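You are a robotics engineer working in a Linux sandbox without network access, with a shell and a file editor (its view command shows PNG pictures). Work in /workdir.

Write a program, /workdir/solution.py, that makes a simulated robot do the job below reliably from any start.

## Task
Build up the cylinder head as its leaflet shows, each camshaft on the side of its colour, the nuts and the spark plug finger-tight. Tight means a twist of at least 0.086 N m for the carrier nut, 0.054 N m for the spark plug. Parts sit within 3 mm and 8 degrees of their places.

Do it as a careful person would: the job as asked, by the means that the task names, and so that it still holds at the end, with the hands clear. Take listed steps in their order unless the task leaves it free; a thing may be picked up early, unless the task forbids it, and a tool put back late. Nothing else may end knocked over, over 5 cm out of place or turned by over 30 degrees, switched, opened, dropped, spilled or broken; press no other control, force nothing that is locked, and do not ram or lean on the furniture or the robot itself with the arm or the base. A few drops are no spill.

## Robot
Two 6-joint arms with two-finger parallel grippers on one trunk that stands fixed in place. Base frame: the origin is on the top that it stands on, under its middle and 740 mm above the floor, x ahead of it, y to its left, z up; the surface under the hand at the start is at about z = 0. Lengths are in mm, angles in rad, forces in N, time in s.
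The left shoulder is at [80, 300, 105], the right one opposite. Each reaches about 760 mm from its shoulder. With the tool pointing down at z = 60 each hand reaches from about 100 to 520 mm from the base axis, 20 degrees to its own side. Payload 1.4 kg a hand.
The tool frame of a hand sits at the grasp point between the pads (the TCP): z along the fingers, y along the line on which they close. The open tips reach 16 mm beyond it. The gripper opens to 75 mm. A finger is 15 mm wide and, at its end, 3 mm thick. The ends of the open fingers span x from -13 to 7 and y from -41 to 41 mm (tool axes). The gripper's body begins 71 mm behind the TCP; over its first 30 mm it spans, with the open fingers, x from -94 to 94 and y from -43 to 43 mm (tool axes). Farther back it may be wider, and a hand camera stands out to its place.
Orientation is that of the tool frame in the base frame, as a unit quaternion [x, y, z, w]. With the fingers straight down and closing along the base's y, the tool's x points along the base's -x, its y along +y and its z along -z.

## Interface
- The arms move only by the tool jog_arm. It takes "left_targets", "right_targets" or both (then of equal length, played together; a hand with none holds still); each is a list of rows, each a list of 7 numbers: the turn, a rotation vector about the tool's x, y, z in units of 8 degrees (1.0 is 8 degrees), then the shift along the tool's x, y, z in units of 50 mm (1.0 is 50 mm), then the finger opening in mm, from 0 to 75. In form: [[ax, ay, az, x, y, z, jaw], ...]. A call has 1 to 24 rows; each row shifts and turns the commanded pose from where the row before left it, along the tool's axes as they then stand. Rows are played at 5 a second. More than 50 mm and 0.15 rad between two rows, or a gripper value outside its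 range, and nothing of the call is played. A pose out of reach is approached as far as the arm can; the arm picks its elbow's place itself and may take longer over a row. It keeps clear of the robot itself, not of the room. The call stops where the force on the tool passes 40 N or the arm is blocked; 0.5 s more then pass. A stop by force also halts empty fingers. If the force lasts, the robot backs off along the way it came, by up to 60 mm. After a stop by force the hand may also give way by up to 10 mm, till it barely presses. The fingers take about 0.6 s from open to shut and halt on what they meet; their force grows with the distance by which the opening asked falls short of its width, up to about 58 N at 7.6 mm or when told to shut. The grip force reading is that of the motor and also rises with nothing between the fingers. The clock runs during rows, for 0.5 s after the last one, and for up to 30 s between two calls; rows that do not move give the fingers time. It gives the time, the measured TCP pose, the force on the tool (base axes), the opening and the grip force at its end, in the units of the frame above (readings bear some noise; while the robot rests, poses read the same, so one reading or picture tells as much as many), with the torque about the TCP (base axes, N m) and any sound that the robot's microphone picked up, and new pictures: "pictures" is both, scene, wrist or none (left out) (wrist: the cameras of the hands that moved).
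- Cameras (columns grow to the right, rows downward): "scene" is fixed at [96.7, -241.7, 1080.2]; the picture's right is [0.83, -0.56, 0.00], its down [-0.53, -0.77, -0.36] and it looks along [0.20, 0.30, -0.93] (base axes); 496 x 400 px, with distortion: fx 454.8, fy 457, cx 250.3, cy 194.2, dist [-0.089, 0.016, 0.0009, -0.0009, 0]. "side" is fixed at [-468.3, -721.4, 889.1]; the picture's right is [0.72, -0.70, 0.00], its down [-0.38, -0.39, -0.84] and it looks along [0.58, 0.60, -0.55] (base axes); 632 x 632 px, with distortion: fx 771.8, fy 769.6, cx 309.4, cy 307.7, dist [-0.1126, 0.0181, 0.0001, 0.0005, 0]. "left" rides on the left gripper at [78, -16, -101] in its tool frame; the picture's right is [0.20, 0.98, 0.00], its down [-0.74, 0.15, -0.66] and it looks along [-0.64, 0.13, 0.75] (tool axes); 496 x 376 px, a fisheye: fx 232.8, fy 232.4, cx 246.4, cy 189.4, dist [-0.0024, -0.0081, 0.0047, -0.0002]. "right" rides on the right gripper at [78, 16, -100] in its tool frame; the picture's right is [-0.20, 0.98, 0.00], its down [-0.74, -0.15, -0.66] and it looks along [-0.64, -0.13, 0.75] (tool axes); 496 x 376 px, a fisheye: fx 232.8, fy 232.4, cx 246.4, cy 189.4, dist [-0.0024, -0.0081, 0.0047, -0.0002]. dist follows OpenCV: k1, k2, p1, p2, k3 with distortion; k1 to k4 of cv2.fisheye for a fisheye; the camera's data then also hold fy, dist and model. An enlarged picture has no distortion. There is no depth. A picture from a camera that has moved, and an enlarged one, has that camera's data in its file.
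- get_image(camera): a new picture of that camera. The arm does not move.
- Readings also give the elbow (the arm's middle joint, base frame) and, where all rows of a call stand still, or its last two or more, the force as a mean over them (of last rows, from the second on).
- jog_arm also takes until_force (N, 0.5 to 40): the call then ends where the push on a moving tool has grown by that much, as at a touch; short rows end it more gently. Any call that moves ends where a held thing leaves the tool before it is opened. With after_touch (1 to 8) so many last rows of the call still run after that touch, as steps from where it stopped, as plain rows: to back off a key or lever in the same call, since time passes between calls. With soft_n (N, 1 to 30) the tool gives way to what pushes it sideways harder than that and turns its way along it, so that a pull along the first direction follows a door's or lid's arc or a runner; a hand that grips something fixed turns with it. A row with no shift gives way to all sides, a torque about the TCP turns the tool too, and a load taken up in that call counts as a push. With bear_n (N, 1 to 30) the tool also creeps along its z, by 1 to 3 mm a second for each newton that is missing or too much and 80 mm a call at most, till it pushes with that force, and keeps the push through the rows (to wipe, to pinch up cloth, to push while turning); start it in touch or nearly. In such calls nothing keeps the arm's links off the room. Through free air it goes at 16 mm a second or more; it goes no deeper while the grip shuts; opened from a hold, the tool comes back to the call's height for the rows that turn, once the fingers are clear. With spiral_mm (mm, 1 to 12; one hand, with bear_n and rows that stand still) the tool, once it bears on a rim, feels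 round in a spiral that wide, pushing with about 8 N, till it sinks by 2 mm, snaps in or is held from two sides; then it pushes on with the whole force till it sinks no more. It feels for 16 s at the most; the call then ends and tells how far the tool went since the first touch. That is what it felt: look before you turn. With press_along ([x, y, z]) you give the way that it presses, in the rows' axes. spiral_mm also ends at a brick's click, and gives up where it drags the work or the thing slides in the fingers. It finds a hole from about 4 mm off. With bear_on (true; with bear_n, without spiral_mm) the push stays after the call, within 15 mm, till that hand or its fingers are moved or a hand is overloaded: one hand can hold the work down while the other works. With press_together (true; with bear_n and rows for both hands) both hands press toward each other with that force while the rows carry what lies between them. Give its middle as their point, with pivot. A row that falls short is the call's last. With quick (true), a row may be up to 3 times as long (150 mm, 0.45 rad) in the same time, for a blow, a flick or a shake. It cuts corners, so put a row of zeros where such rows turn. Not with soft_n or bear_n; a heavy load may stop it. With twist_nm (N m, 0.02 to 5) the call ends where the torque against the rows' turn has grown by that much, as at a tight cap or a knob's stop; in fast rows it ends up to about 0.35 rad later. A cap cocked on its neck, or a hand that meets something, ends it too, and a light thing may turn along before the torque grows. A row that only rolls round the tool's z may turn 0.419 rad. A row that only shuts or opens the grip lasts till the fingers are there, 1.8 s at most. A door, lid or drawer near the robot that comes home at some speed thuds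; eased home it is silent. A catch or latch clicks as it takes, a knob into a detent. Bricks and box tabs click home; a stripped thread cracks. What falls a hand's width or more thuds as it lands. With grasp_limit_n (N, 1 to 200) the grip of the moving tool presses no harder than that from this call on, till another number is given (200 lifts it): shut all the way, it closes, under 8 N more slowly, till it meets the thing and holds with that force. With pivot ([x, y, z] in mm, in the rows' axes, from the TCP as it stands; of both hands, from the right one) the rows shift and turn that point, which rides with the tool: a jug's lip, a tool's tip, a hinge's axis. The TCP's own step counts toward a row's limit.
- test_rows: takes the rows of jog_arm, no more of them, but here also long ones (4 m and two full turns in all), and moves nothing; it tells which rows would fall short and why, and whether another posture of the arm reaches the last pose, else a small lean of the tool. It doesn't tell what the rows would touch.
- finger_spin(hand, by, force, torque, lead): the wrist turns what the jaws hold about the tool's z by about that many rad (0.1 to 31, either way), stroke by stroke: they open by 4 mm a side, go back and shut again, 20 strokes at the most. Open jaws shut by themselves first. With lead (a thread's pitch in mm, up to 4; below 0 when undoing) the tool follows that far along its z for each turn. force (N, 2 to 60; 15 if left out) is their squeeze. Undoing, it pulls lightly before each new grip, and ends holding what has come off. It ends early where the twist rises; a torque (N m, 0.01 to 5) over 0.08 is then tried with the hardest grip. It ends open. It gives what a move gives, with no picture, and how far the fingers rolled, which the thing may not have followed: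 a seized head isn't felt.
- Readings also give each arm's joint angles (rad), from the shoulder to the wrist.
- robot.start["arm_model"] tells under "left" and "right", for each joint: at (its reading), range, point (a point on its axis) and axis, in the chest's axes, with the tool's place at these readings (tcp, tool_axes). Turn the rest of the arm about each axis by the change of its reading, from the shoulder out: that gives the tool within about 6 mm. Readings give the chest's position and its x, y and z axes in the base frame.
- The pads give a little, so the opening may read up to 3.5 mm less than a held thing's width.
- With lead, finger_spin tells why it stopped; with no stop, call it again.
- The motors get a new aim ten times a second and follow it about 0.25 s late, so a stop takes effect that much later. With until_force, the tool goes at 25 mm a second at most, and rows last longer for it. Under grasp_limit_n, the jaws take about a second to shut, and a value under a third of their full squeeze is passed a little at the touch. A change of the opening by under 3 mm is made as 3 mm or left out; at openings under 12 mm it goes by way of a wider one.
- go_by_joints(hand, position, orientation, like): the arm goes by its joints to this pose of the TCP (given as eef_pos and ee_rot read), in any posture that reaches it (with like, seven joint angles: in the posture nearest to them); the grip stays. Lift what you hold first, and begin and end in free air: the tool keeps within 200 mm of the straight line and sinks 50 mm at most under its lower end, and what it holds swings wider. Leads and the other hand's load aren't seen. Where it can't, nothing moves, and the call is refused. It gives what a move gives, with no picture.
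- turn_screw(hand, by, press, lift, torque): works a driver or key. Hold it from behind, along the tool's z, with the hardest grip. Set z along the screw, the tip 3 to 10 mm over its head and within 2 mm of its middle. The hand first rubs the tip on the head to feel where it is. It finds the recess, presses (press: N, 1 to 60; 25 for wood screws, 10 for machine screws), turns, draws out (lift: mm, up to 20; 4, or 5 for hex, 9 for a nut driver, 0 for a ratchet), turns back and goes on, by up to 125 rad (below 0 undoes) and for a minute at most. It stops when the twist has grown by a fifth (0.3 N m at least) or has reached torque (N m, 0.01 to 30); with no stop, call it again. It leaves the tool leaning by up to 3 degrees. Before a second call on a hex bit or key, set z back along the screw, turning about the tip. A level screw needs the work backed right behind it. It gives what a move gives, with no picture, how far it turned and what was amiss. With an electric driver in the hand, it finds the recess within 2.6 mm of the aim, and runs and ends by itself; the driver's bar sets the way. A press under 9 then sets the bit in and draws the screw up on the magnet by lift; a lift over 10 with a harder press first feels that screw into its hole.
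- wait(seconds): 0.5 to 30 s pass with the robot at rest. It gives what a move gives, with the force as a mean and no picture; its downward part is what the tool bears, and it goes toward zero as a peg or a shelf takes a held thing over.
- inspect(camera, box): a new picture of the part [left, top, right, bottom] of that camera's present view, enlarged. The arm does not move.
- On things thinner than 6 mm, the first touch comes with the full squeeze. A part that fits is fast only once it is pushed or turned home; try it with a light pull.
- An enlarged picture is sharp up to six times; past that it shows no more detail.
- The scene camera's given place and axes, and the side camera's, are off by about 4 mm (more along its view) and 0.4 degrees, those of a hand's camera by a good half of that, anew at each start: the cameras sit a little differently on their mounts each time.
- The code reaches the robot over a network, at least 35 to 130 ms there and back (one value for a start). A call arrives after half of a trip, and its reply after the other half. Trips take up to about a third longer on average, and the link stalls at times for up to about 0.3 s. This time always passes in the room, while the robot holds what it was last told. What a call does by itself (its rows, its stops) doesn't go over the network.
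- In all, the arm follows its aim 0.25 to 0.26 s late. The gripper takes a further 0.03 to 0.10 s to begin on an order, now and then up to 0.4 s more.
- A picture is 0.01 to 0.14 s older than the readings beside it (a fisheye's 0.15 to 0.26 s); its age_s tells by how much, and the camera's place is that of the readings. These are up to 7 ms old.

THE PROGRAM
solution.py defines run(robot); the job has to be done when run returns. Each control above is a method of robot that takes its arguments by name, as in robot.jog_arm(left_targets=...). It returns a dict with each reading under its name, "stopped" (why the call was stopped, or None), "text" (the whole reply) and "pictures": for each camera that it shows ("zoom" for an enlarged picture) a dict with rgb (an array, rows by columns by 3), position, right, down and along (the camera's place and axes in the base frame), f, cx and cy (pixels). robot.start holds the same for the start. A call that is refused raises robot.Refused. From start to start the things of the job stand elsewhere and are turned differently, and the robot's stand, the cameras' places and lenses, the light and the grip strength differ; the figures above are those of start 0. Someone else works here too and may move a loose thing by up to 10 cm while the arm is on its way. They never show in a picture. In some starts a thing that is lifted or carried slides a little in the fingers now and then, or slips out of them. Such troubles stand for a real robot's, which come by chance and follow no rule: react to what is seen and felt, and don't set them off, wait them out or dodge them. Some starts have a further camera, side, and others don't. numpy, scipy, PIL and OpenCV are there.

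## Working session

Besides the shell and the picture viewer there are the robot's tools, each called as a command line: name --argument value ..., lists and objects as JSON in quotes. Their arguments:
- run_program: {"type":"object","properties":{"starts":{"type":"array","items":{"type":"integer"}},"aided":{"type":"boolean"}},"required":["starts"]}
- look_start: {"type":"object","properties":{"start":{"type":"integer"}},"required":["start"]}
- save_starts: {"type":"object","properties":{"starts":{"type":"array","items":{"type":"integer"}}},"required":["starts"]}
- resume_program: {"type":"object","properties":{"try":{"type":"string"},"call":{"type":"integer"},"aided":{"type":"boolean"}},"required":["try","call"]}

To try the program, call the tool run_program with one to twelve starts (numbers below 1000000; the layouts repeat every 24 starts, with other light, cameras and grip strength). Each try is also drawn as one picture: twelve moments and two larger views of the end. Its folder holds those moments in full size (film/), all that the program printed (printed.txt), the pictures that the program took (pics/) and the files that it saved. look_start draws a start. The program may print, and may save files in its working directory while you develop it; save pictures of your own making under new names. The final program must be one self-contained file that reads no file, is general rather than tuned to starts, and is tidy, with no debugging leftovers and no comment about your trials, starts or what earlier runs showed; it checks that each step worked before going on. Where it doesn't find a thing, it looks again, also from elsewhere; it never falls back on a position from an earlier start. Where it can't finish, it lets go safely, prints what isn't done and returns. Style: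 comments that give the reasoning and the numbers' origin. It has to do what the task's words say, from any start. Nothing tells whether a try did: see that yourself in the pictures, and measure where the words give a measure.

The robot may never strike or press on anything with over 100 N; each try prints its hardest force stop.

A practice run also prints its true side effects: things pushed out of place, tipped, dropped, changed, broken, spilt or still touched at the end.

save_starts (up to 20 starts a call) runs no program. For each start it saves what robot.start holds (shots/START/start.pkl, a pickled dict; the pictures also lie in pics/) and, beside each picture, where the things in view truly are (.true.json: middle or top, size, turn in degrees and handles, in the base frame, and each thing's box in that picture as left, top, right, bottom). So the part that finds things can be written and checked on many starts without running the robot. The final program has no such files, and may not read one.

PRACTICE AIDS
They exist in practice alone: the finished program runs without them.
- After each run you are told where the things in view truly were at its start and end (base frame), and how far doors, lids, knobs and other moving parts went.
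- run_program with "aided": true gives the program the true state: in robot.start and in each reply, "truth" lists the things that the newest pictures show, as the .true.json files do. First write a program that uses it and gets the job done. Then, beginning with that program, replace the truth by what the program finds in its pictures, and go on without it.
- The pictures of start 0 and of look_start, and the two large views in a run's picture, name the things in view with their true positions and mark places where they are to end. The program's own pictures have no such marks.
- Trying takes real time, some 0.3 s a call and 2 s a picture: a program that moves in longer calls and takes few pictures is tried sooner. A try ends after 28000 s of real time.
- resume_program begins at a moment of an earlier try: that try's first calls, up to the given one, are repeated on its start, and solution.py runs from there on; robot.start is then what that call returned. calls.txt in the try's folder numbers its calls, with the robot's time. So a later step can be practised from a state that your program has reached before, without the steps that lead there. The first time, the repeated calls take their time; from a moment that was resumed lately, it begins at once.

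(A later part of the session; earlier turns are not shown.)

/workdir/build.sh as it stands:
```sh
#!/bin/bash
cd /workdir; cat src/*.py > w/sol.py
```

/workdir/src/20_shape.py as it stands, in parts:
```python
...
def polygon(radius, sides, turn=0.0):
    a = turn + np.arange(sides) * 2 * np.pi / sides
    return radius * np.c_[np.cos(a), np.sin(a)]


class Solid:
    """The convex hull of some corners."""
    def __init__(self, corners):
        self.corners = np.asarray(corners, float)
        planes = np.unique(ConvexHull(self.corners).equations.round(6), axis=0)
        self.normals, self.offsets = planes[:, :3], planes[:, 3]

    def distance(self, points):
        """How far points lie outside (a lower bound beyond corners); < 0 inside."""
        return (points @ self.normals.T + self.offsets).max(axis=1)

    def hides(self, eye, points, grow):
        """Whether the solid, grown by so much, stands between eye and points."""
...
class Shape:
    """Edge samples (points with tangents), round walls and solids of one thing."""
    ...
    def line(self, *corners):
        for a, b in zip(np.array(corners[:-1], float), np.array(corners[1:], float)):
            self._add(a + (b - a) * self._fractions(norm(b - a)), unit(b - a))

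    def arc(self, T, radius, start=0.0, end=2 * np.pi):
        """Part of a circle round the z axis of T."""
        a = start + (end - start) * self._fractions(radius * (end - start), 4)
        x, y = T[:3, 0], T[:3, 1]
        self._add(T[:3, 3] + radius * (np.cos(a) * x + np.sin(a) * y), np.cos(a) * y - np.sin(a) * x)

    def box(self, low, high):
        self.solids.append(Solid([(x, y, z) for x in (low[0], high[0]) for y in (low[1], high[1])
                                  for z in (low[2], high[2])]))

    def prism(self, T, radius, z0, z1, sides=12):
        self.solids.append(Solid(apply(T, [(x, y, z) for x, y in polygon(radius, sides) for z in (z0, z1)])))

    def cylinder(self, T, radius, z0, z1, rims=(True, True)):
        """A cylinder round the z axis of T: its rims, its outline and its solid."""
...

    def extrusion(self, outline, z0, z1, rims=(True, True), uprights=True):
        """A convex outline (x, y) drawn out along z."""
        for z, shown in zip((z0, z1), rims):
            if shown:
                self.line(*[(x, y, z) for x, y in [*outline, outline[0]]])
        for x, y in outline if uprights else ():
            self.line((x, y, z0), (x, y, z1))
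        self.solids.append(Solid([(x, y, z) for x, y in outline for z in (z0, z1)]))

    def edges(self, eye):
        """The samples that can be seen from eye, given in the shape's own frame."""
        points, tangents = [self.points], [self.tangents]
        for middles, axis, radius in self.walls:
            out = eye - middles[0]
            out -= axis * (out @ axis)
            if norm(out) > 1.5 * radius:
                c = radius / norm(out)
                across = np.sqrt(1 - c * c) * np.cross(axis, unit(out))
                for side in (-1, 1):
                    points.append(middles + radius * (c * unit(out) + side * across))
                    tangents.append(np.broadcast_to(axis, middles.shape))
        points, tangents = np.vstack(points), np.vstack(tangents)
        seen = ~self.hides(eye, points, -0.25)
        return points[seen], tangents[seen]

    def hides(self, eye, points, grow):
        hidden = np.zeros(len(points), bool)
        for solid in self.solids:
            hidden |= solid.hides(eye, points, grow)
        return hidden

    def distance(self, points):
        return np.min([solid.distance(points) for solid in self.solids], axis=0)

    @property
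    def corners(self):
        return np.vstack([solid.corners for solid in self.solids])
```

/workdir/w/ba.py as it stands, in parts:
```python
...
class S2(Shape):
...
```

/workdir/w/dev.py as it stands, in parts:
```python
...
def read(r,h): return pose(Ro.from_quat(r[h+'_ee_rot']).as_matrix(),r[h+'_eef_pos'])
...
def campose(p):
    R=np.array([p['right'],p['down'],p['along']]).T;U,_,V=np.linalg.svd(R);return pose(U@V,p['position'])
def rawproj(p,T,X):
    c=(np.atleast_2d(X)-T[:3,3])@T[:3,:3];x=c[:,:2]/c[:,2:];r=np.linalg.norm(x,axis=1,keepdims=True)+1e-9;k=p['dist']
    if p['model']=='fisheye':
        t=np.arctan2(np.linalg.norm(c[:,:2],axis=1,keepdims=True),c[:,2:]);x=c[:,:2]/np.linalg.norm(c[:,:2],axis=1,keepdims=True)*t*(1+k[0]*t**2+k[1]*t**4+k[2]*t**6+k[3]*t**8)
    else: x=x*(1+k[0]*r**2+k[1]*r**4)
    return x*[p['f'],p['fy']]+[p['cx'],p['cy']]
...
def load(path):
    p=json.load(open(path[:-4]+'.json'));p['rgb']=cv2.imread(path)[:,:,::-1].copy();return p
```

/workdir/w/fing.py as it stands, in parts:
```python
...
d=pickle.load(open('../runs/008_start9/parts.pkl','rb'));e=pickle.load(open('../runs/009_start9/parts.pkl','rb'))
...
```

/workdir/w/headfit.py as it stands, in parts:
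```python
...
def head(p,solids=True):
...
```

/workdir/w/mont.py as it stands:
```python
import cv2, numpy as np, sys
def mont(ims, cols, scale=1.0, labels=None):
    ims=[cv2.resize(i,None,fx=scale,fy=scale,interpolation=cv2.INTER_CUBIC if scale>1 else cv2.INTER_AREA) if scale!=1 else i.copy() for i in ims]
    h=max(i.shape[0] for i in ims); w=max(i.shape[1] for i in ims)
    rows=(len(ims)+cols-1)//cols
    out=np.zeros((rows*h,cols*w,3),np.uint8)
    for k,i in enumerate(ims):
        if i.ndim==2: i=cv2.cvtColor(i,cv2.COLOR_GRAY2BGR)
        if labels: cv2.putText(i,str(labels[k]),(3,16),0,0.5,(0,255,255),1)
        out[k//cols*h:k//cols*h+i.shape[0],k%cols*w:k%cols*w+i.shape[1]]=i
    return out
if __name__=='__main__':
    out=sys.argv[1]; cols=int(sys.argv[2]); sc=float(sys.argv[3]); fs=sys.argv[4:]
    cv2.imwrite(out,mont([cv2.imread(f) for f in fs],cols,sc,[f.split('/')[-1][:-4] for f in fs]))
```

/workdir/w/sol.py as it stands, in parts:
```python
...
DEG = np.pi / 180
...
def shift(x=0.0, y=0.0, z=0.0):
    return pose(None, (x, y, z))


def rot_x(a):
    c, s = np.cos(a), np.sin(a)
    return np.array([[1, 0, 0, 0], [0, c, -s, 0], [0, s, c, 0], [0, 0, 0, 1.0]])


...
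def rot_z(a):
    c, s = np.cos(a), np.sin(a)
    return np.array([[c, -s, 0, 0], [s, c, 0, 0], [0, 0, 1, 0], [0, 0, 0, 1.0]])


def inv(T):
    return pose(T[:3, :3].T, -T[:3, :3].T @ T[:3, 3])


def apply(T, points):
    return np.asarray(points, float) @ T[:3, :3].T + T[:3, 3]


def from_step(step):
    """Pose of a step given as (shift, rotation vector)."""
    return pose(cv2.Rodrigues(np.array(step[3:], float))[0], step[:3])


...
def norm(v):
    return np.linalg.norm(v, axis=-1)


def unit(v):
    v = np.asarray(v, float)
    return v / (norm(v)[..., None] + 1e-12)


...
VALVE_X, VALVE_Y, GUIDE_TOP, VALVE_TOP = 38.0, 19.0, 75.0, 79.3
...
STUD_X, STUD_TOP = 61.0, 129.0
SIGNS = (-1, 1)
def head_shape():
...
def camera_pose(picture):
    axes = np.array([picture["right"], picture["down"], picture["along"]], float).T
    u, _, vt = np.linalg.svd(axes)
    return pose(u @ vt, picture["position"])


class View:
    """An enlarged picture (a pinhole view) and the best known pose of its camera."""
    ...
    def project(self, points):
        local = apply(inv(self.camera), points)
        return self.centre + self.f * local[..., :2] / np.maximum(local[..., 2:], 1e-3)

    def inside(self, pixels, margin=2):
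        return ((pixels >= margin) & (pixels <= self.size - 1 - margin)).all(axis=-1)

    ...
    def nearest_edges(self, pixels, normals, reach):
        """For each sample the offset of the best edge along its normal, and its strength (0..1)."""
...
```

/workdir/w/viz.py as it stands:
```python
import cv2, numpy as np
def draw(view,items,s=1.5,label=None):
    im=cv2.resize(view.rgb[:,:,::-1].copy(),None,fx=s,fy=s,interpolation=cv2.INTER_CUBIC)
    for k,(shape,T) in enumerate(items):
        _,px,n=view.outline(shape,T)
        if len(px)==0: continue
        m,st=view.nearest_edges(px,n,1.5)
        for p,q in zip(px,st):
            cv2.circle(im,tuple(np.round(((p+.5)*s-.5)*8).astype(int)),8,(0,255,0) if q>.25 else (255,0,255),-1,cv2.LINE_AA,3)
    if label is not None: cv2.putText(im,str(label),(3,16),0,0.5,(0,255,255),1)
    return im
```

View /workdir/w/m.png

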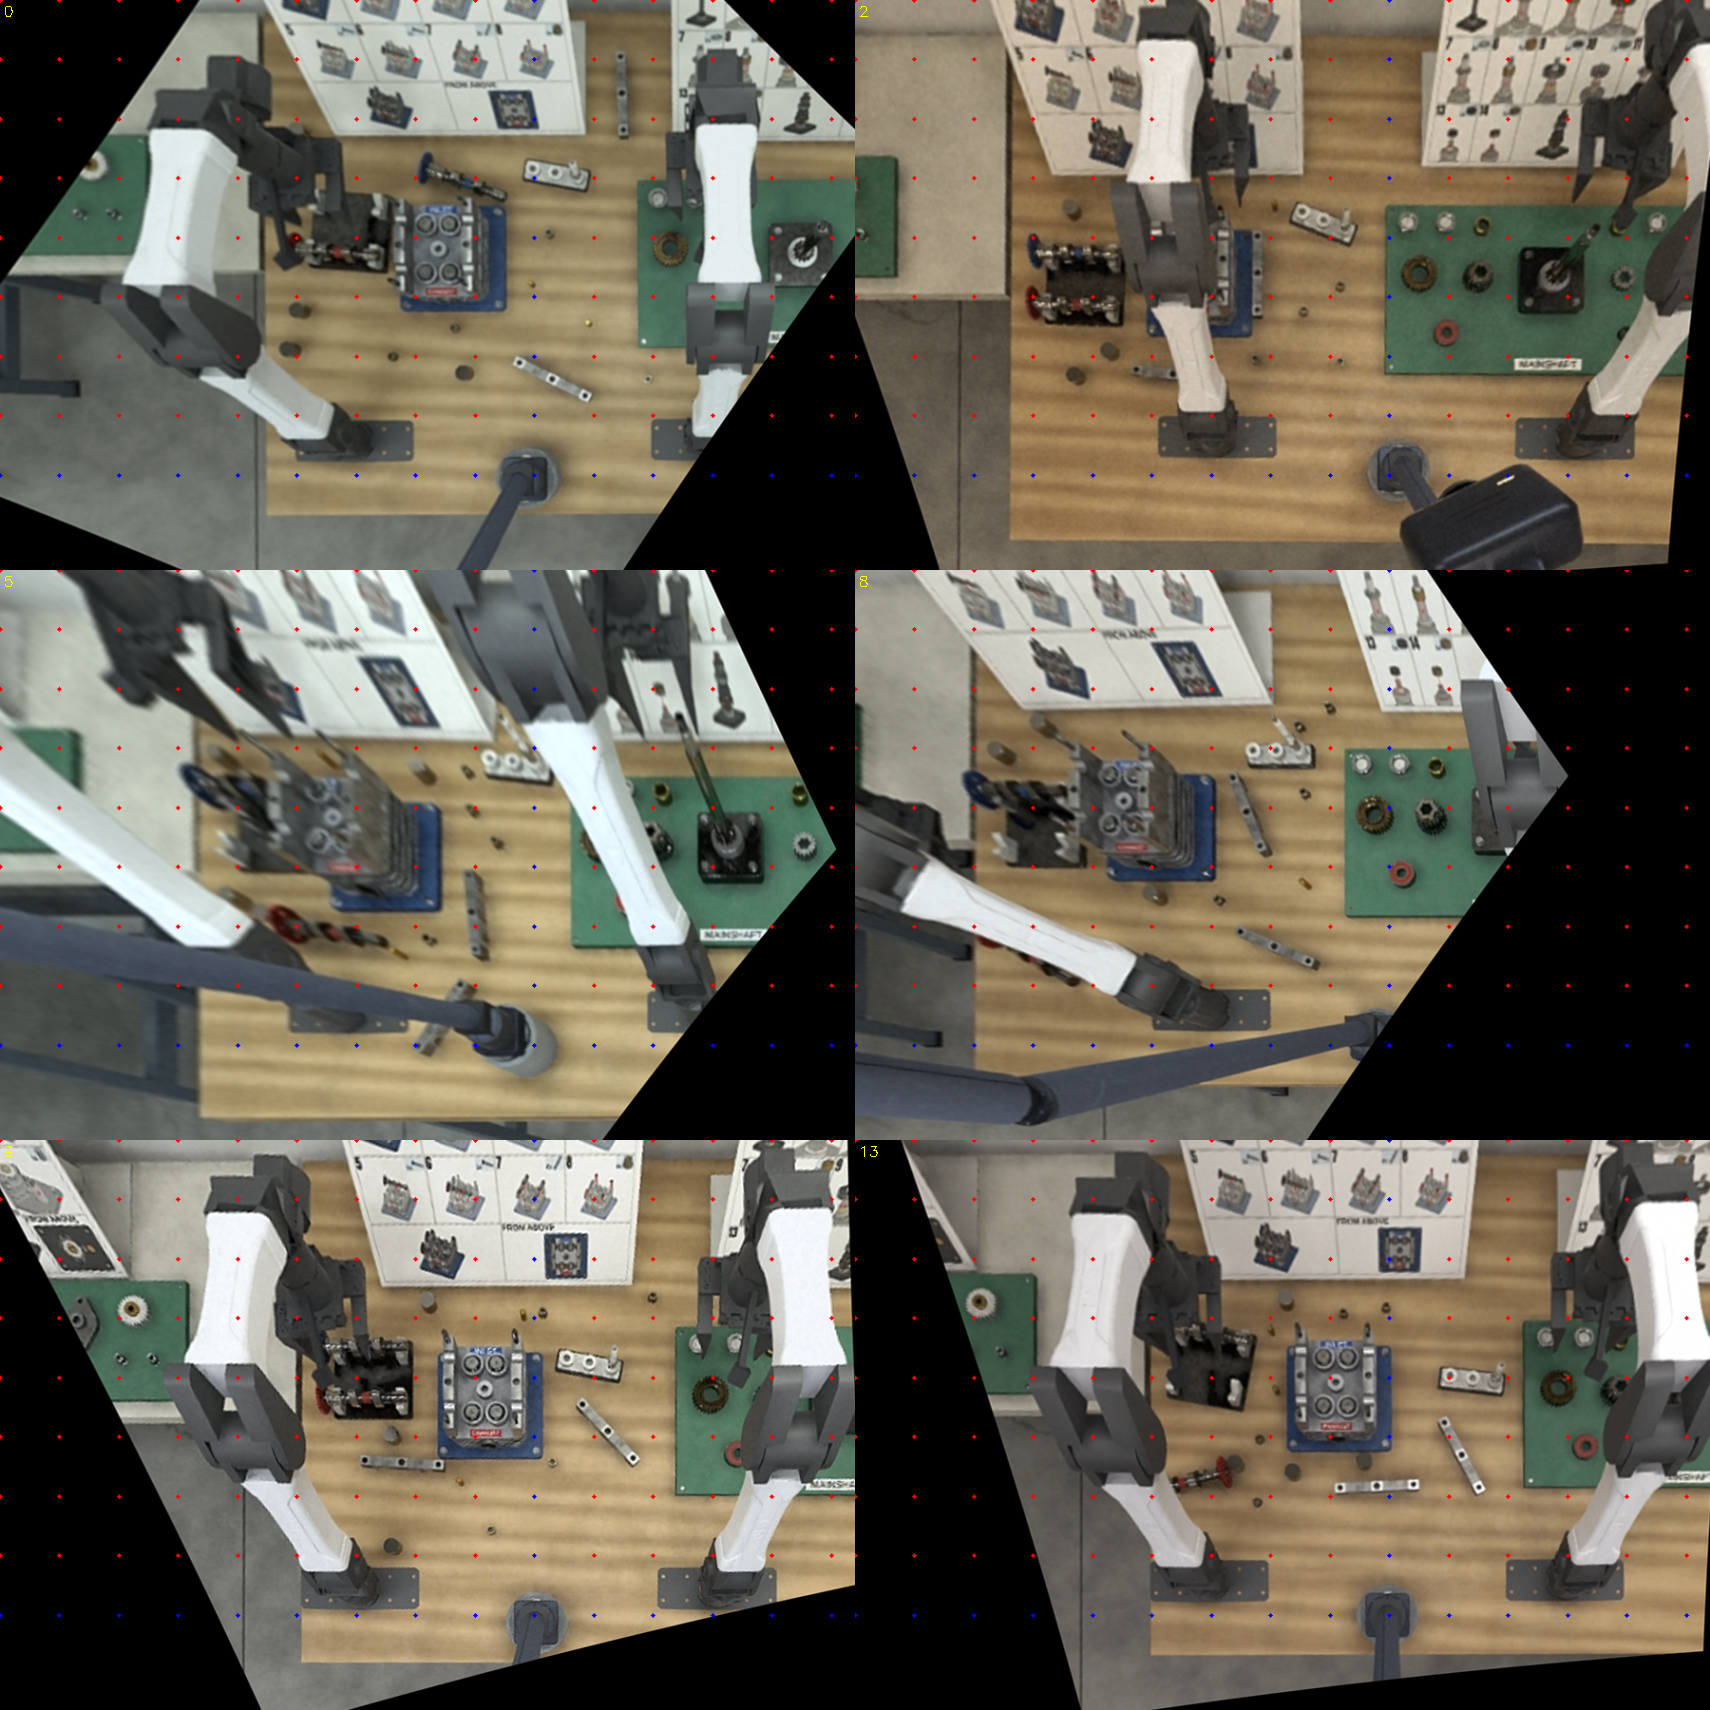

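```bash
cd /workdir/w; cat > fingfit.py <<'E'
from ba import *
from fing import d,mont,pickle,dev
from viz import draw
from scipy.optimize import least_squares
def build(P,g):
    s=S2(1.5,'f')
    for k in(-1,1):
        y=lambda t:k*(g/2+t)
        F=P['xf']
        s.line((F,y(P['t0']),P['za']),(F,y(P['t1']),-11));s.line((F,y(P['t2']),-18),(F,y(P['t3']),-44))
        s.line((F,y(P['i0']),P['za']),(F,y(P['i1']),-44))
        s.line((P['xa'],y(0),P['zt']),(P['xb'],y(0),P['zt']))
        s.line((P['x0'],y(0),14),(P['x1'],y(0),-20))
        s.line((F-.7,y(.6),P['zu']),(F-.7,y(1.9),P['zu']))
        s.solids.append(Solid([(x,y(t),z) for z,xs,ts in((15.5,(-6,6),(0,2)),(-12,(-33,6),(0,7)),(-50,(-70,6),(0,18))) for x in xs for t in ts]))
    return s
P=dict(xf=7,t0=2.8,t1=7.8,t2=9.8,t3=19,i0=0,i1=1,za=14,zt=16,xa=-5,xb=5,x0=-9,x1=-44,zu=15.5)
free=['t0','t1','t2','t3','i0','i1','zt','x0','x1','zu']
D={h:[(View(p,inv(T)@camera_pose(p)),g) for p,T,g in d['fingers'+h]] for h in('left','right')}
x=np.r_[np.zeros(12),[P[k] for k in free]]
def model(x,i,g): return build({**P,**dict(zip(free,x[12:]))},g),from_step(x[6*i:6*i+6])
for reach in(12,8,5,3,2,2,1.5):
    obs=[]
    for i,h in enumerate(D):
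        for v,g in D[h]:
            s,T=model(x,i,g);eye=apply(inv(T),v.camera[:3,3]);w=apply(T,s.points);px=v.project(w);keep=~s.hides(eye,s.points,-.1)&v.inside(px)
            al=unit(v.project(w+.1*s.tangents@T[:3,:3].T)-px);nr=(al[:,::-1]*(1,-1))[keep];m,st=v.nearest_edges(px[keep],nr,reach);obs.append((i,v,g,keep,px[keep]+m[:,None]*nr,nr,st))
    def res(x):
        r=[]
        for i,v,g,keep,q,nr,st in obs:
            s,T=model(x,i,g);r.append(((v.project(apply(T,s.points[keep]))-q)*nr).sum(1)*st)
        return np.r_[np.concatenate(r),x[:12]/np.tile([2,2,2,.004,.004,.004],2)*.5,(x[12:]-[P[k] for k in free])/2*.5]
    x=least_squares(res,x,loss='cauchy',f_scale=max(.5,reach/5),x_scale=np.r_[np.tile([1,1,1,.01,.01,.01],2),np.ones(len(free))],max_nfev=8).x
print(x[:3],x[3:6]/DEG,x[6:9],x[9:12]/DEG,dict(zip(free,x[12:].round(2))))
cv2.imwrite('m.png',mont([draw(v,[model(x,i,g)],1.6) for i,h in enumerate(D) for v,g in D[h][:3:2]],2))
r=pickle.load(open('../shots/0/start.pkl','rb'));p=r['pictures']['side'];T=dev.campose(p)
for uv,y in(((366,150),335),((536,206),-87)):
    X=least_squares(lambda q:dev.rawproj(p,T,[q[0],y,q[1]])[0]-uv,[600,200]).x;print(X)
E
time python3 fingfit.py
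```

```text
[ 1.28 -0.14 -1.35] [-0.8  -2.94 -0.28] [ 0.    0.92 -1.49] [ 0.5  -2.76  0.39] {'t0': np.float64(2.88), 't1': np.float64(6.41), 't2': np.float64(8.36), 't3': np.float64(17.94), 'i0': np.float64(-0.47), 'i1': np.float64(1.28), 'zt': np.float64(15.45), 'x0': np.float64(-7.2), 'x1': np.float64(-34.26), 'zu': np.float64(16.01)}
[725.33 265.75]
[730.65 275.59]
real	0m6.609s
user	0m10.955s
sys	0m0.148s
```

View /workdir/w/m.png

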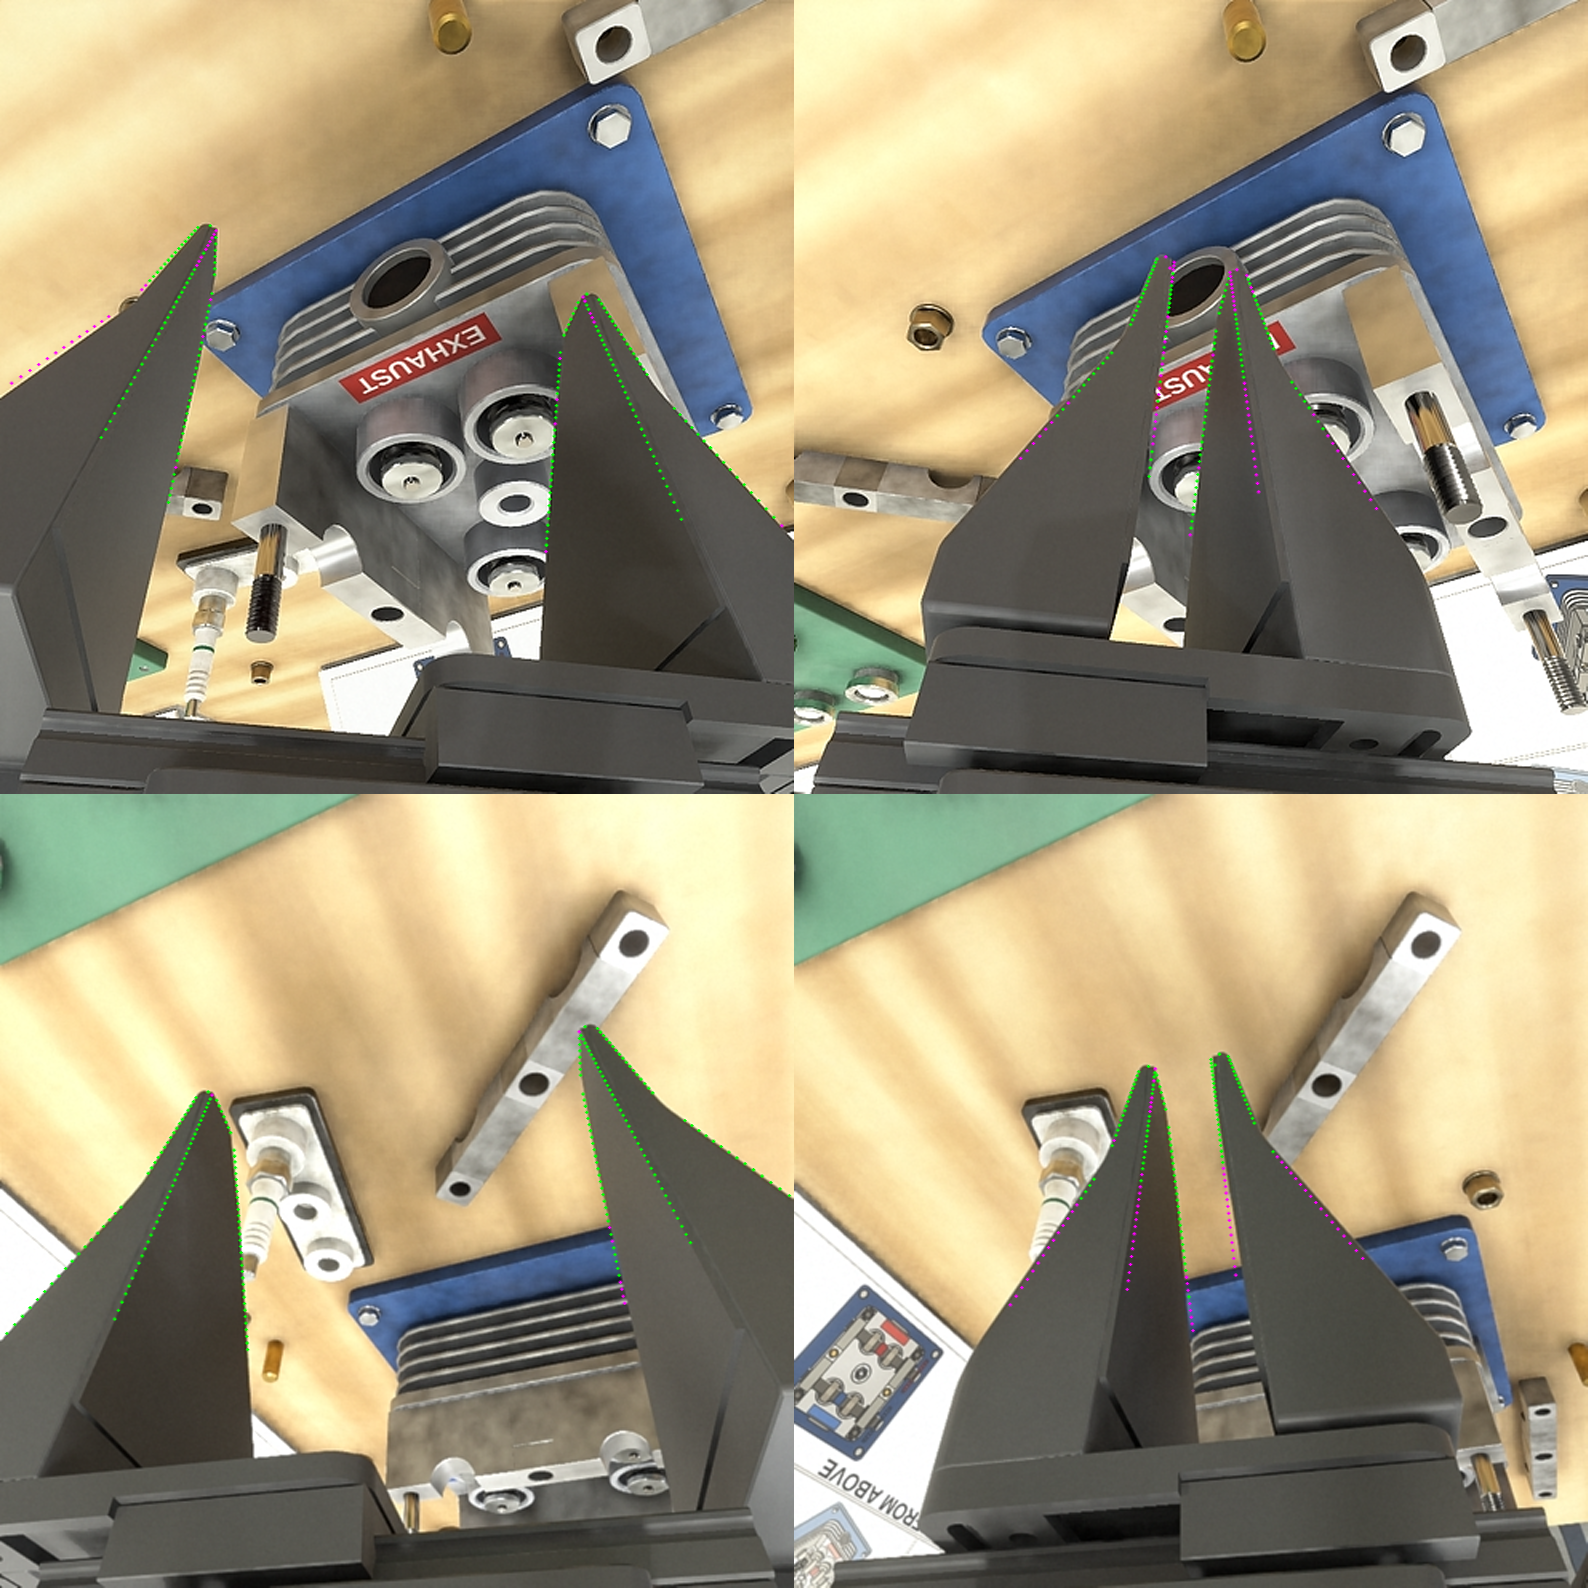

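```bash
cd /workdir/w; python3 - <<'E'
s=open('fingfit.py').read()
s=s.replace("s.line((F,y(P['t0']),P['za']),(F,y(P['t1']),-11));s.line((F,y(P['t2']),-18),(F,y(P['t3']),-44))","s.line((F,y(P['t0']),P['za']),(P['xg'],y(P['t1']),-9));s.line((P['xh'],y(P['t2']),-18),(P['xi'],y(P['t3']),-40))")
s=s.replace("(F,y(P['i1']),-44))","(P['xg'],y(P['i1']),-9))").replace("(P['x1'],y(0),-20)","(P['x1'],y(0),-10)").replace("x1=-44","x1=-28,xg=6,xh=5,xi=4").replace("t1=7.8,t2=9.8,t3=19,i0=0,i1=1","t1=6.2,t2=8.4,t3=16.5,i0=0,i1=0.3")
s=s.replace("'zu']\nD","'zu','xf','xg','xh','xi']\nD").replace("np.tile([2,2,2,.004,.004,.004],2)*.5","np.tile([1,1,1,.0002,.0002,.0002],2)*.5").replace("loss='cauchy'","loss='soft_l1'")
s=s.replace("((15.5,(-6,6),(0,2)),(-12,(-33,6),(0,7)),(-50,(-70,6),(0,18)))","((15,(-5,4),(.3,2)),(-12,(-27,3),(.3,5)),(-50,(-70,0),(.3,10)))")
s=s[:s.index("r=pickle.load(open('../shots/0")]
open('fingfit.py','w').write(s)
E
python3 fingfit.py
```

```text
[ 1.53  0.01 -0.26] [-0.    0.   -0.06] [ 0.62  0.78 -0.95] [-0.   -0.    0.01] {'t0': np.float64(2.13), 't1': np.float64(6.51), 't2': np.float64(9.15), 't3': np.float64(18.95), 'i0': np.float64(-0.39), 'i1': np.float64(0.33), 'zt': np.float64(14.68), 'x0': np.float64(-6.71), 'x1': np.float64(-25.33), 'zu': np.float64(14.32), 'xf': np.float64(6.61), 'xg': np.float64(6.26), 'xh': np.float64(6.45), 'xi': np.float64(5.91)}
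```

View /workdir/w/m.png

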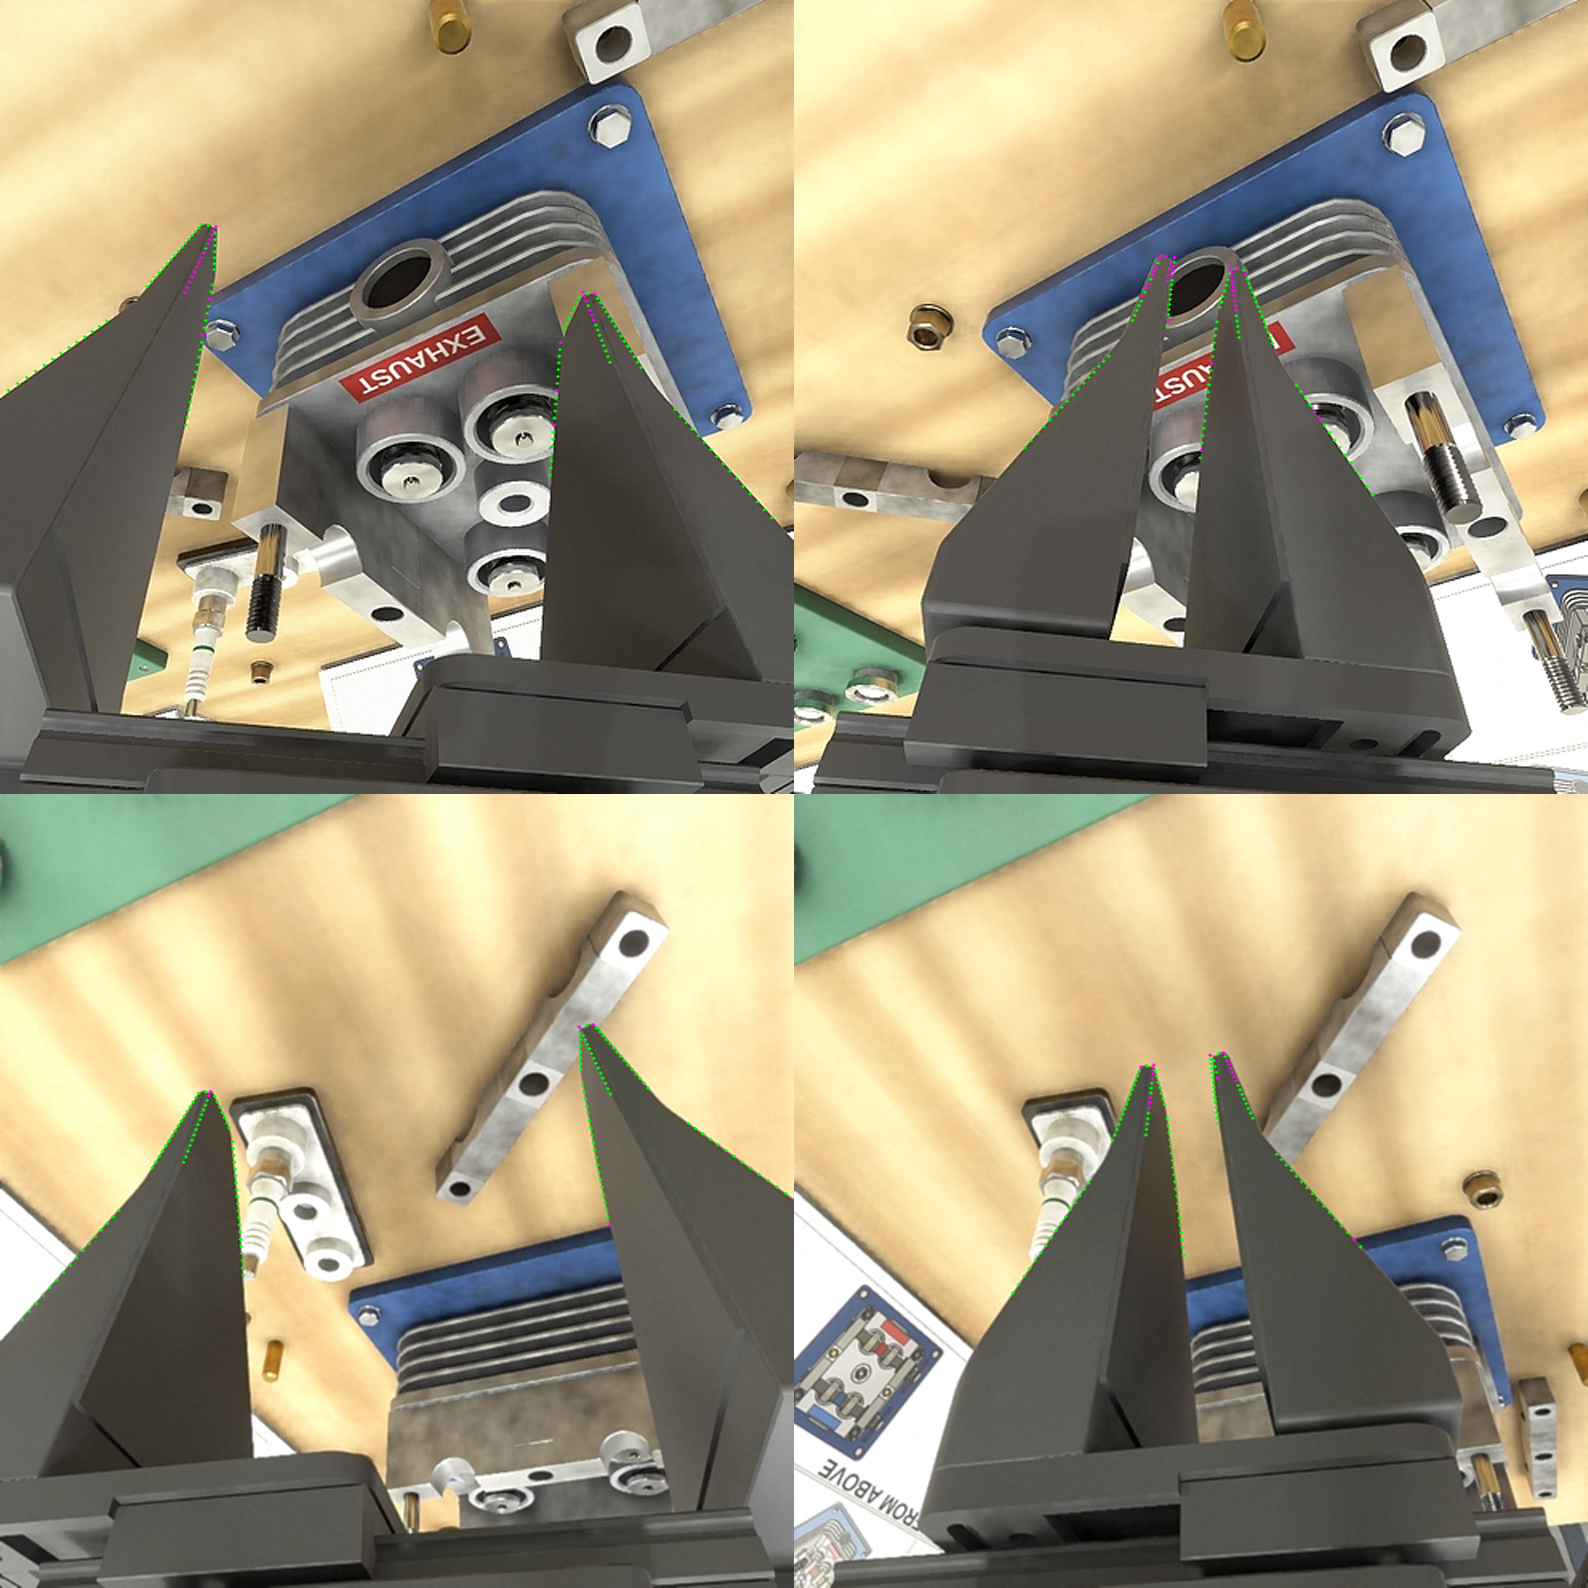

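```bash
cd /workdir; df -h . | tail -1; cat w/headfit.py | head -40; cat w/heads.py; python3 - <<'E'
s=open('src/20_shape.py').read()
a=s.index('    def extrusion');b=s.index('    def edges')
s=s[:a]+'''    def extrusion(self, T, outline, z0, z1, uprights=True):
        """A convex outline (x, y) drawn out along the z axis of T."""
        low, high = (apply(T, [(x, y, z) for x, y in outline]) for z in (z0, z1))
        for rim in (low, high):
            self.line(*rim, rim[0])
        for ends in zip(low, high) if uprights else ():
            self.line(*ends)
        self.solids.append(Solid([*low, *high]))

'''+s[b:]
s=s.replace('''        planes = np.unique(ConvexHull(self.corners).equations.round(6), axis=0)
        self.normals, self.offsets = planes[:, :3], planes[:, 3]
''','''        hull = ConvexHull(self.corners)
        planes = np.unique(hull.equations.round(6), axis=0)
        self.normals, self.offsets = planes[:, :3], planes[:, 3]
        self.triangles = self.corners[hull.simplices]

    def skin(self, spacing):
        """Points all over the surface, no farther apart than spacing."""
        points = []
        for a, b, c in self.triangles:
            n = int(np.ceil(max(norm(b - a), norm(c - a), norm(c - b)) / spacing))
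            i, j = np.tril_indices(n + 1)
            points.append(a + np.outer(i / n, b - a) + np.outer(j / n, c - b))
        return np.vstack(points)
''')
s=s.replace('''    @property
    def corners(self):
        return np.vstack([solid.corners for solid in self.solids])
''','''    @cached_property
    def corners(self):
        return np.vstack([solid.corners for solid in self.solids])

    @cached_property
    def skin(self):
        """Points over the outer surface, about 1.5 spacings apart."""
        points = np.vstack([solid.skin(self.spacing) for solid in self.solids])
        points = points[self.distance(points) > -0.3]
        # Of the points in one cell the outermost is kept, so that corners stay sharp.
        points = points[np.argsort(np.sort([s.distance(points + 0.0) for s in self.solids], axis=0)[0])]
        cells = np.floor(points / (1.5 * self.spacing)).astype(int)
        return np.vstack([self.corners, points[np.unique(cells, axis=0, return_index=True)[1]]])
''')
s=s.replace('''        # Of the points in one cell the outermost is kept, so that corners stay sharp.
        points = points[np.argsort(np.sort([s.distance(points + 0.0) for s in self.solids], axis=0)[0])]
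''','''        points = points[np.argsort(-points[:, 2])]          # of each cell the highest is kept
''')
open('src/20_shape.py','w').write(s)
E
cat > src/00_head.py <<'E'
"""Build up the cylinder head."""
import itertools
import math
from functools import cached_property, lru_cache

import cv2
import numpy as np
from scipy.optimize import least_squares
from scipy.spatial import ConvexHull
from scipy.spatial.transform import Rotation
E
cat >> src/25_models.py <<'E'


def tappet_shape(spacing):
    """Origin under the open end."""
    s = Shape(spacing)
    s.cylinder(np.eye(4), 13.0, 0, 21.4)
    s.arc(shift(z=22), 12.5)
    return s


def dowel_shape(spacing):
    s = Shape(spacing)
    s.cylinder(np.eye(4), 5.0, 1.0, 22.8)
    for z in (0, 24):
        s.arc(shift(z=z), 3.8)
    s.prism(np.eye(4), 3.7, 0, 24)
    return s


def nut_shape(spacing):
    """Origin under the flange, two corners of the hexagon on x."""
    s = Shape(spacing)
    s.cylinder(np.eye(4), 8.1, 0, 1.6)
    s.extrusion(np.eye(4), polygon(7.4, 6), 1.6, 10.4)
    s.arc(shift(z=11), 4.85)
    return s


def plug_shape(spacing):
    """Origin at the end of the thread, two corners of the hexagon on x."""
    s = Shape(spacing)
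    s.cylinder(np.eye(4), 4.9, 0, 14, (True, False))
    s.cylinder(np.eye(4), 7.4, 14, 24, (True, False))
    s.extrusion(np.eye(4), polygon(9.1, 6), 24, 33.4)
    s.cylinder(np.eye(4), 5.3, 33.4, 65, (False, True))
    for z in (43.6, 45.2):                       # the green ring
        s.arc(shift(z=z), 5.35)
    s.cylinder(np.eye(4), 2.9, 65, 73, (False, True))
    return s


def carrier_shape(spacing):
    """Origin under the dowel hole, x along the bar."""
    s = Shape(spacing)
    length, width, top, saddle = 69.7, 7.7, 18.0, 10.4
    s.box((-length, -width, 0), (length, width, top))
    s.line(*[(a * length, b * width, top) for a, b in ((1, 1), (1, -1), (-1, -1), (-1, 1), (1, 1))])
    s.arc(shift(z=top), 5.55)
    for a in SIGNS:
        s.arc(shift(a * STUD_X, 0, top), 4.65)
        s.line((a * length, -width, 0), (a * length, width, 0))
        for x in (9.0, 52.4):                    # where the machined pads end
            s.line(*[(a * x, b * width, z) for b, z in ((-1, 0), (-1, top), (1, top), (1, 0))])
        for y in (-width, width):
            s.arc(shift(a * VALVE_X, y) @ rot_x(np.pi / 2), saddle, 0, np.pi)
            s.line((a * length, y, 0), (a * (VALVE_X + saddle), y, 0))
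            s.line((0, y, 0), (a * (VALVE_X - saddle), y, 0))
    return s


def camshaft_shape(spacing):
    """Origin midway between the journals, y toward the sprocket, z toward the lobes' noses."""
    s = Shape(spacing)
    axis = rot_x(-np.pi / 2) @ rot_z(-np.pi / 2)
    for radius, y0, y1 in ((8.0, -64, 70.3), (10.0, -61, -43.4), (8.3, -5.6, 5.6),
                           (12.5, 40.8, 42.5), (10.0, 43.4, 61), (12.5, 61.9, 63.6)):
        s.cylinder(axis, radius, y0, y1)
    base, nose, rise = 13.7, 6.2, 13.9
    flank = np.arccos((base - nose) / rise)
    lobe = [(base * np.cos(a), base * np.sin(a)) for a in np.linspace(flank, 2 * np.pi - flank, 14)]
    lobe += [(rise + nose * np.cos(a), nose * np.sin(a)) for a in np.linspace(-flank, flank, 7)]
    for y in (-VALVE_Y, VALVE_Y):
        s.extrusion(axis, lobe, y - 6, y + 6, uprights=False)
        s.cylinder(axis, base, y - 6, y + 6, (False, False))
    s.prism(axis, 25.5, 70.3, 76.2, 24)
    s.prism(axis, 6.0, 76.2, 80)
    for y in (70.3, 76.2):
        for a, b in polygon(15.1, 4, np.pi / 4):
            s.arc(axis @ shift(a, b, y), 4.2)
    return s


# The fingers are flat blades. Each row is a height (tool z), how far the blade reaches back
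# there (tool x) and its thickness; the front edge stays at x = 6.6.
TIP_Z, BLADE_FRONT = 15.5, 6.6
BLADE = ((TIP_Z, -6.5, 2.4), (-10, -28.5, 6.9), (-31, -52, 15.5), (-46, -82, 22), (-62, -94, 23))


@lru_cache(maxsize=None)
def hand_shape(name, gap):
    """The gripper at an opening, in its tool frame."""
    s = Shape(1.5)
    for side in SIGNS:
        def place(x, out, z):
            return x, side * (gap / 2 + out), z
        for rows in zip(BLADE, BLADE[1:]):
            s.solids.append(Solid([place(x, out, z) for z, back, thick in rows
                                   for x in (back, BLADE_FRONT) for out in (0, thick)]))
        s.line(place(6.7, 2.13, 14.8), place(6.7, 6.5, -8.2))
        s.line(place(6.7, 9.15, -17.2), place(6.7, 18.95, -39.2))
        s.line(place(-5, 0, TIP_Z), place(5, 0, TIP_Z))
        s.line(place(-6.7, 0, 14.8), place(-25.3, 0, -9.2))
    s.box((-96, -44, -101), (10, 44, -60))
    s.box((-80, -36, -260), (-8, 36, -101))
    return s


@lru_cache(maxsize=None)
def camera_solid(name):
    """The hand's camera and its stalk, which stand out on the tool's +x side."""
    y = -16 if name == "left" else 16
    cube = [(78 + a, y + b, -105 + c) for a in (-18, 18) for b in (-18, 18) for c in (-18, 18)]
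    return Solid(cube + [(-20, b, c) for b in (-10, 10) for c in (-101, -125)])
E
sed -i 's/def hand_shape(name, gap)/def hand_shape(gap)/' src/25_models.py; ./build.sh; cd w; python3 -c "
from sol import *
import time
for f in (tappet_shape,dowel_shape,nut_shape,plug_shape,carrier_shape,camshaft_shape):
    t=time.time();s=f(2.);print(len(s.points),len(s.skin),time.time()-t)
t=time.time();s=head_shape();print(len(s.skin),time.time()-t)
"
```

```text
/dev/vda        252G  1.8G   80G   3% /
from sol import *
import dev,glob,pickle,viz
from mont import mont
P0=dict(plate=88,pz=10,deck=60,wy=52,ww=8,wx=72,wz=97,sx=61,sz=128,sr=4,vx=38,vy=19,ro=17.5,ri=14,rz=74,bo=13,bi=5.5,bz=73,dr=5.2,sad=10.5,l0=60,l1=71.5,ly=25,vr=10,vz=78,px=88)
N={}
class S2(Shape):
    def _fractions(self,length,least=1):
        self.k=getattr(self,'k',0)+1
        if self.k not in N: N[self.k]=max(least,int(round(length/self.spacing)))
        n=N[self.k];return (np.arange(n)[:,None]+.5)/n
def head(p,solids=True):
    p=type('P',(),p);s=S2(2.5)
    if not solids: s.box=lambda *a:None; s.prism=lambda *a:None
    s.box((-p.px,-p.plate,0),(p.px,p.plate,p.pz));s.box((-72,-62,0),(72,62,p.deck))
    for a in(-1,1):
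        for z in (0,p.pz):
            s.line((a*p.px,-78,z),(a*p.px,78,z));s.line((-78,a*p.plate,z),(78,a*p.plate,z))
        s.line((a*p.l0,-p.ly,p.deck),(a*p.l0,p.ly,p.deck),(a*p.l1,p.ly,p.deck),(a*p.l1,-p.ly,p.deck),(a*p.l0,-p.ly,p.deck))
        y=a*p.wy;s.arc(shift(0,y,p.wz),p.dr);s.box((-p.wx,y-p.ww,p.deck),(p.wx,y+p.ww,p.wz-p.sad))
        for x0,x1 in((-p.wx,-p.vx-p.sad),(-p.vx+p.sad,p.vx-p.sad),(p.vx+p.sad,p.wx)):
            s.box((x0,y-p.ww,p.deck),(x1,y+p.ww,p.wz));s.line((x0,y-p.ww,p.wz),(x1,y-p.ww,p.wz),(x1,y+p.ww,p.wz),(x0,y+p.ww,p.wz),(x0,y-p.ww,p.wz))
        for b in(-1,1):
            s.cylinder(shift(b*p.sx,y),p.sr,p.wz,p.sz,(False,True))
            for c in(-1,1):
                s.arc(shift(b*p.vx,y+c*p.ww,p.wz)@rot_x(np.pi/2),p.sad,np.pi,2*np.pi)
            T=shift(b*p.vx,a*p.vy);s.cylinder(T,p.ro,p.deck,p.rz,(False,True));s.arc(T@shift(z=p.rz),p.ri)
            s.cylinder(T,p.vr,p.vz-3,p.vz,(False,True))
    s.cylinder(np.eye(4),p.bo,p.deck,p.bz,(False,True));s.arc(shift(z=p.bz),p.bi)
    return s
def coarse(v,sh,T,reach,turns,dz):
    best=[]
    c=apply(T,(0,0,75));eye=v.camera[:3,3];d=unit(c-eye)
    for a in turns:
        for z in dz:
            T1=shift(*(c+d*z))@from_step(np.r_[0,0,0,d*a])@shift(*-c)@T
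            for val,o in peaks(v.slide(sh,T1,reach,2),2,5):
                c1=apply(T1,(0,0,75));n=v.ray(v.project(c1)+o)
                best.append((val,shift(*(n*norm(c1-eye)+eye-c1))@T1))
    best.sort(key=lambda b:-b[0]);out=[]
    for val,T1 in best[:6]:
from sol import *
import dev,pickle,viz
from mont import mont
sh=head_shape();out={};ims=[]
for s in range(24):
    d=pickle.load(open(f'../shots/{s}/start.pkl','rb'));best=[]
    for cam in('scene','side'):
        p=d['pictures'][cam];C=camera_pose(p)
        guess=np.array([400,90 if s not in(2,5,8,10,12,17,18,20) else (230 if s==5 else 390),60.])
        c=apply(inv(C),guess);f=c[2]*1.2;n=480
        K=np.array([[p['f'],0,p['cx']],[0,p['fy'],p['cy']],[0,0,1]]);cx,cy=n/2-f*c[:2]/c[2]
        m=cv2.initUndistortRectifyMap(K,np.array(p['dist']),None,np.array([[f,0,cx],[0,f,cy],[0,0,1]]),(n,n),cv2.CV_32FC1)
        v=View(dict(rgb=cv2.remap(p['rgb'],*m,cv2.INTER_CUBIC),f=f,cx=cx,cy=cy),C);c=[]
        for a in np.radians(np.arange(-12,13,4)):
            T=shift(*guess[:2])@rot_z(a)
            for val,o in peaks(v.slide(sh,T,110,2),1,5):
                c.append((val,shift(*(v.on_plane(v.project(guess)+o,60)-guess))@T))
        val,T=max(c,key=lambda x:x[0]);T,_=fit([v],sh,T,[20,20,.1,.002,.002,.1],[4,3,2,2,1.5]);best.append((val,T,v))
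    val,T,v=max(best,key=lambda b:b[0]);out[s]=T;ims.append(viz.draw(v,[(sh,T)],.66,s))
    dist=lambda q:[int(norm(apply(T,q)[:2]-dev.BASE[h][:2])) for h in('left','right')]
    print(s,round(val,2),T[:2,3].round(),round(heading(T)/DEG),'studs',[dist((a*61,b*52,0)) for a in(1,-1) for b in(1,-1)],'plug',dist((0,0,0)))
pickle.dump(out,open('heads.pkl','wb'));cv2.imwrite('m.png',mont(ims,6))
122 408 0.009348154067993164
56 171 0.011104345321655273
139 136 0.00748133659362793
170 532 0.028568744659423828
482 1104 0.018726348876953125
670 2571 0.48418569564819336
7358 0.5137434005737305
```

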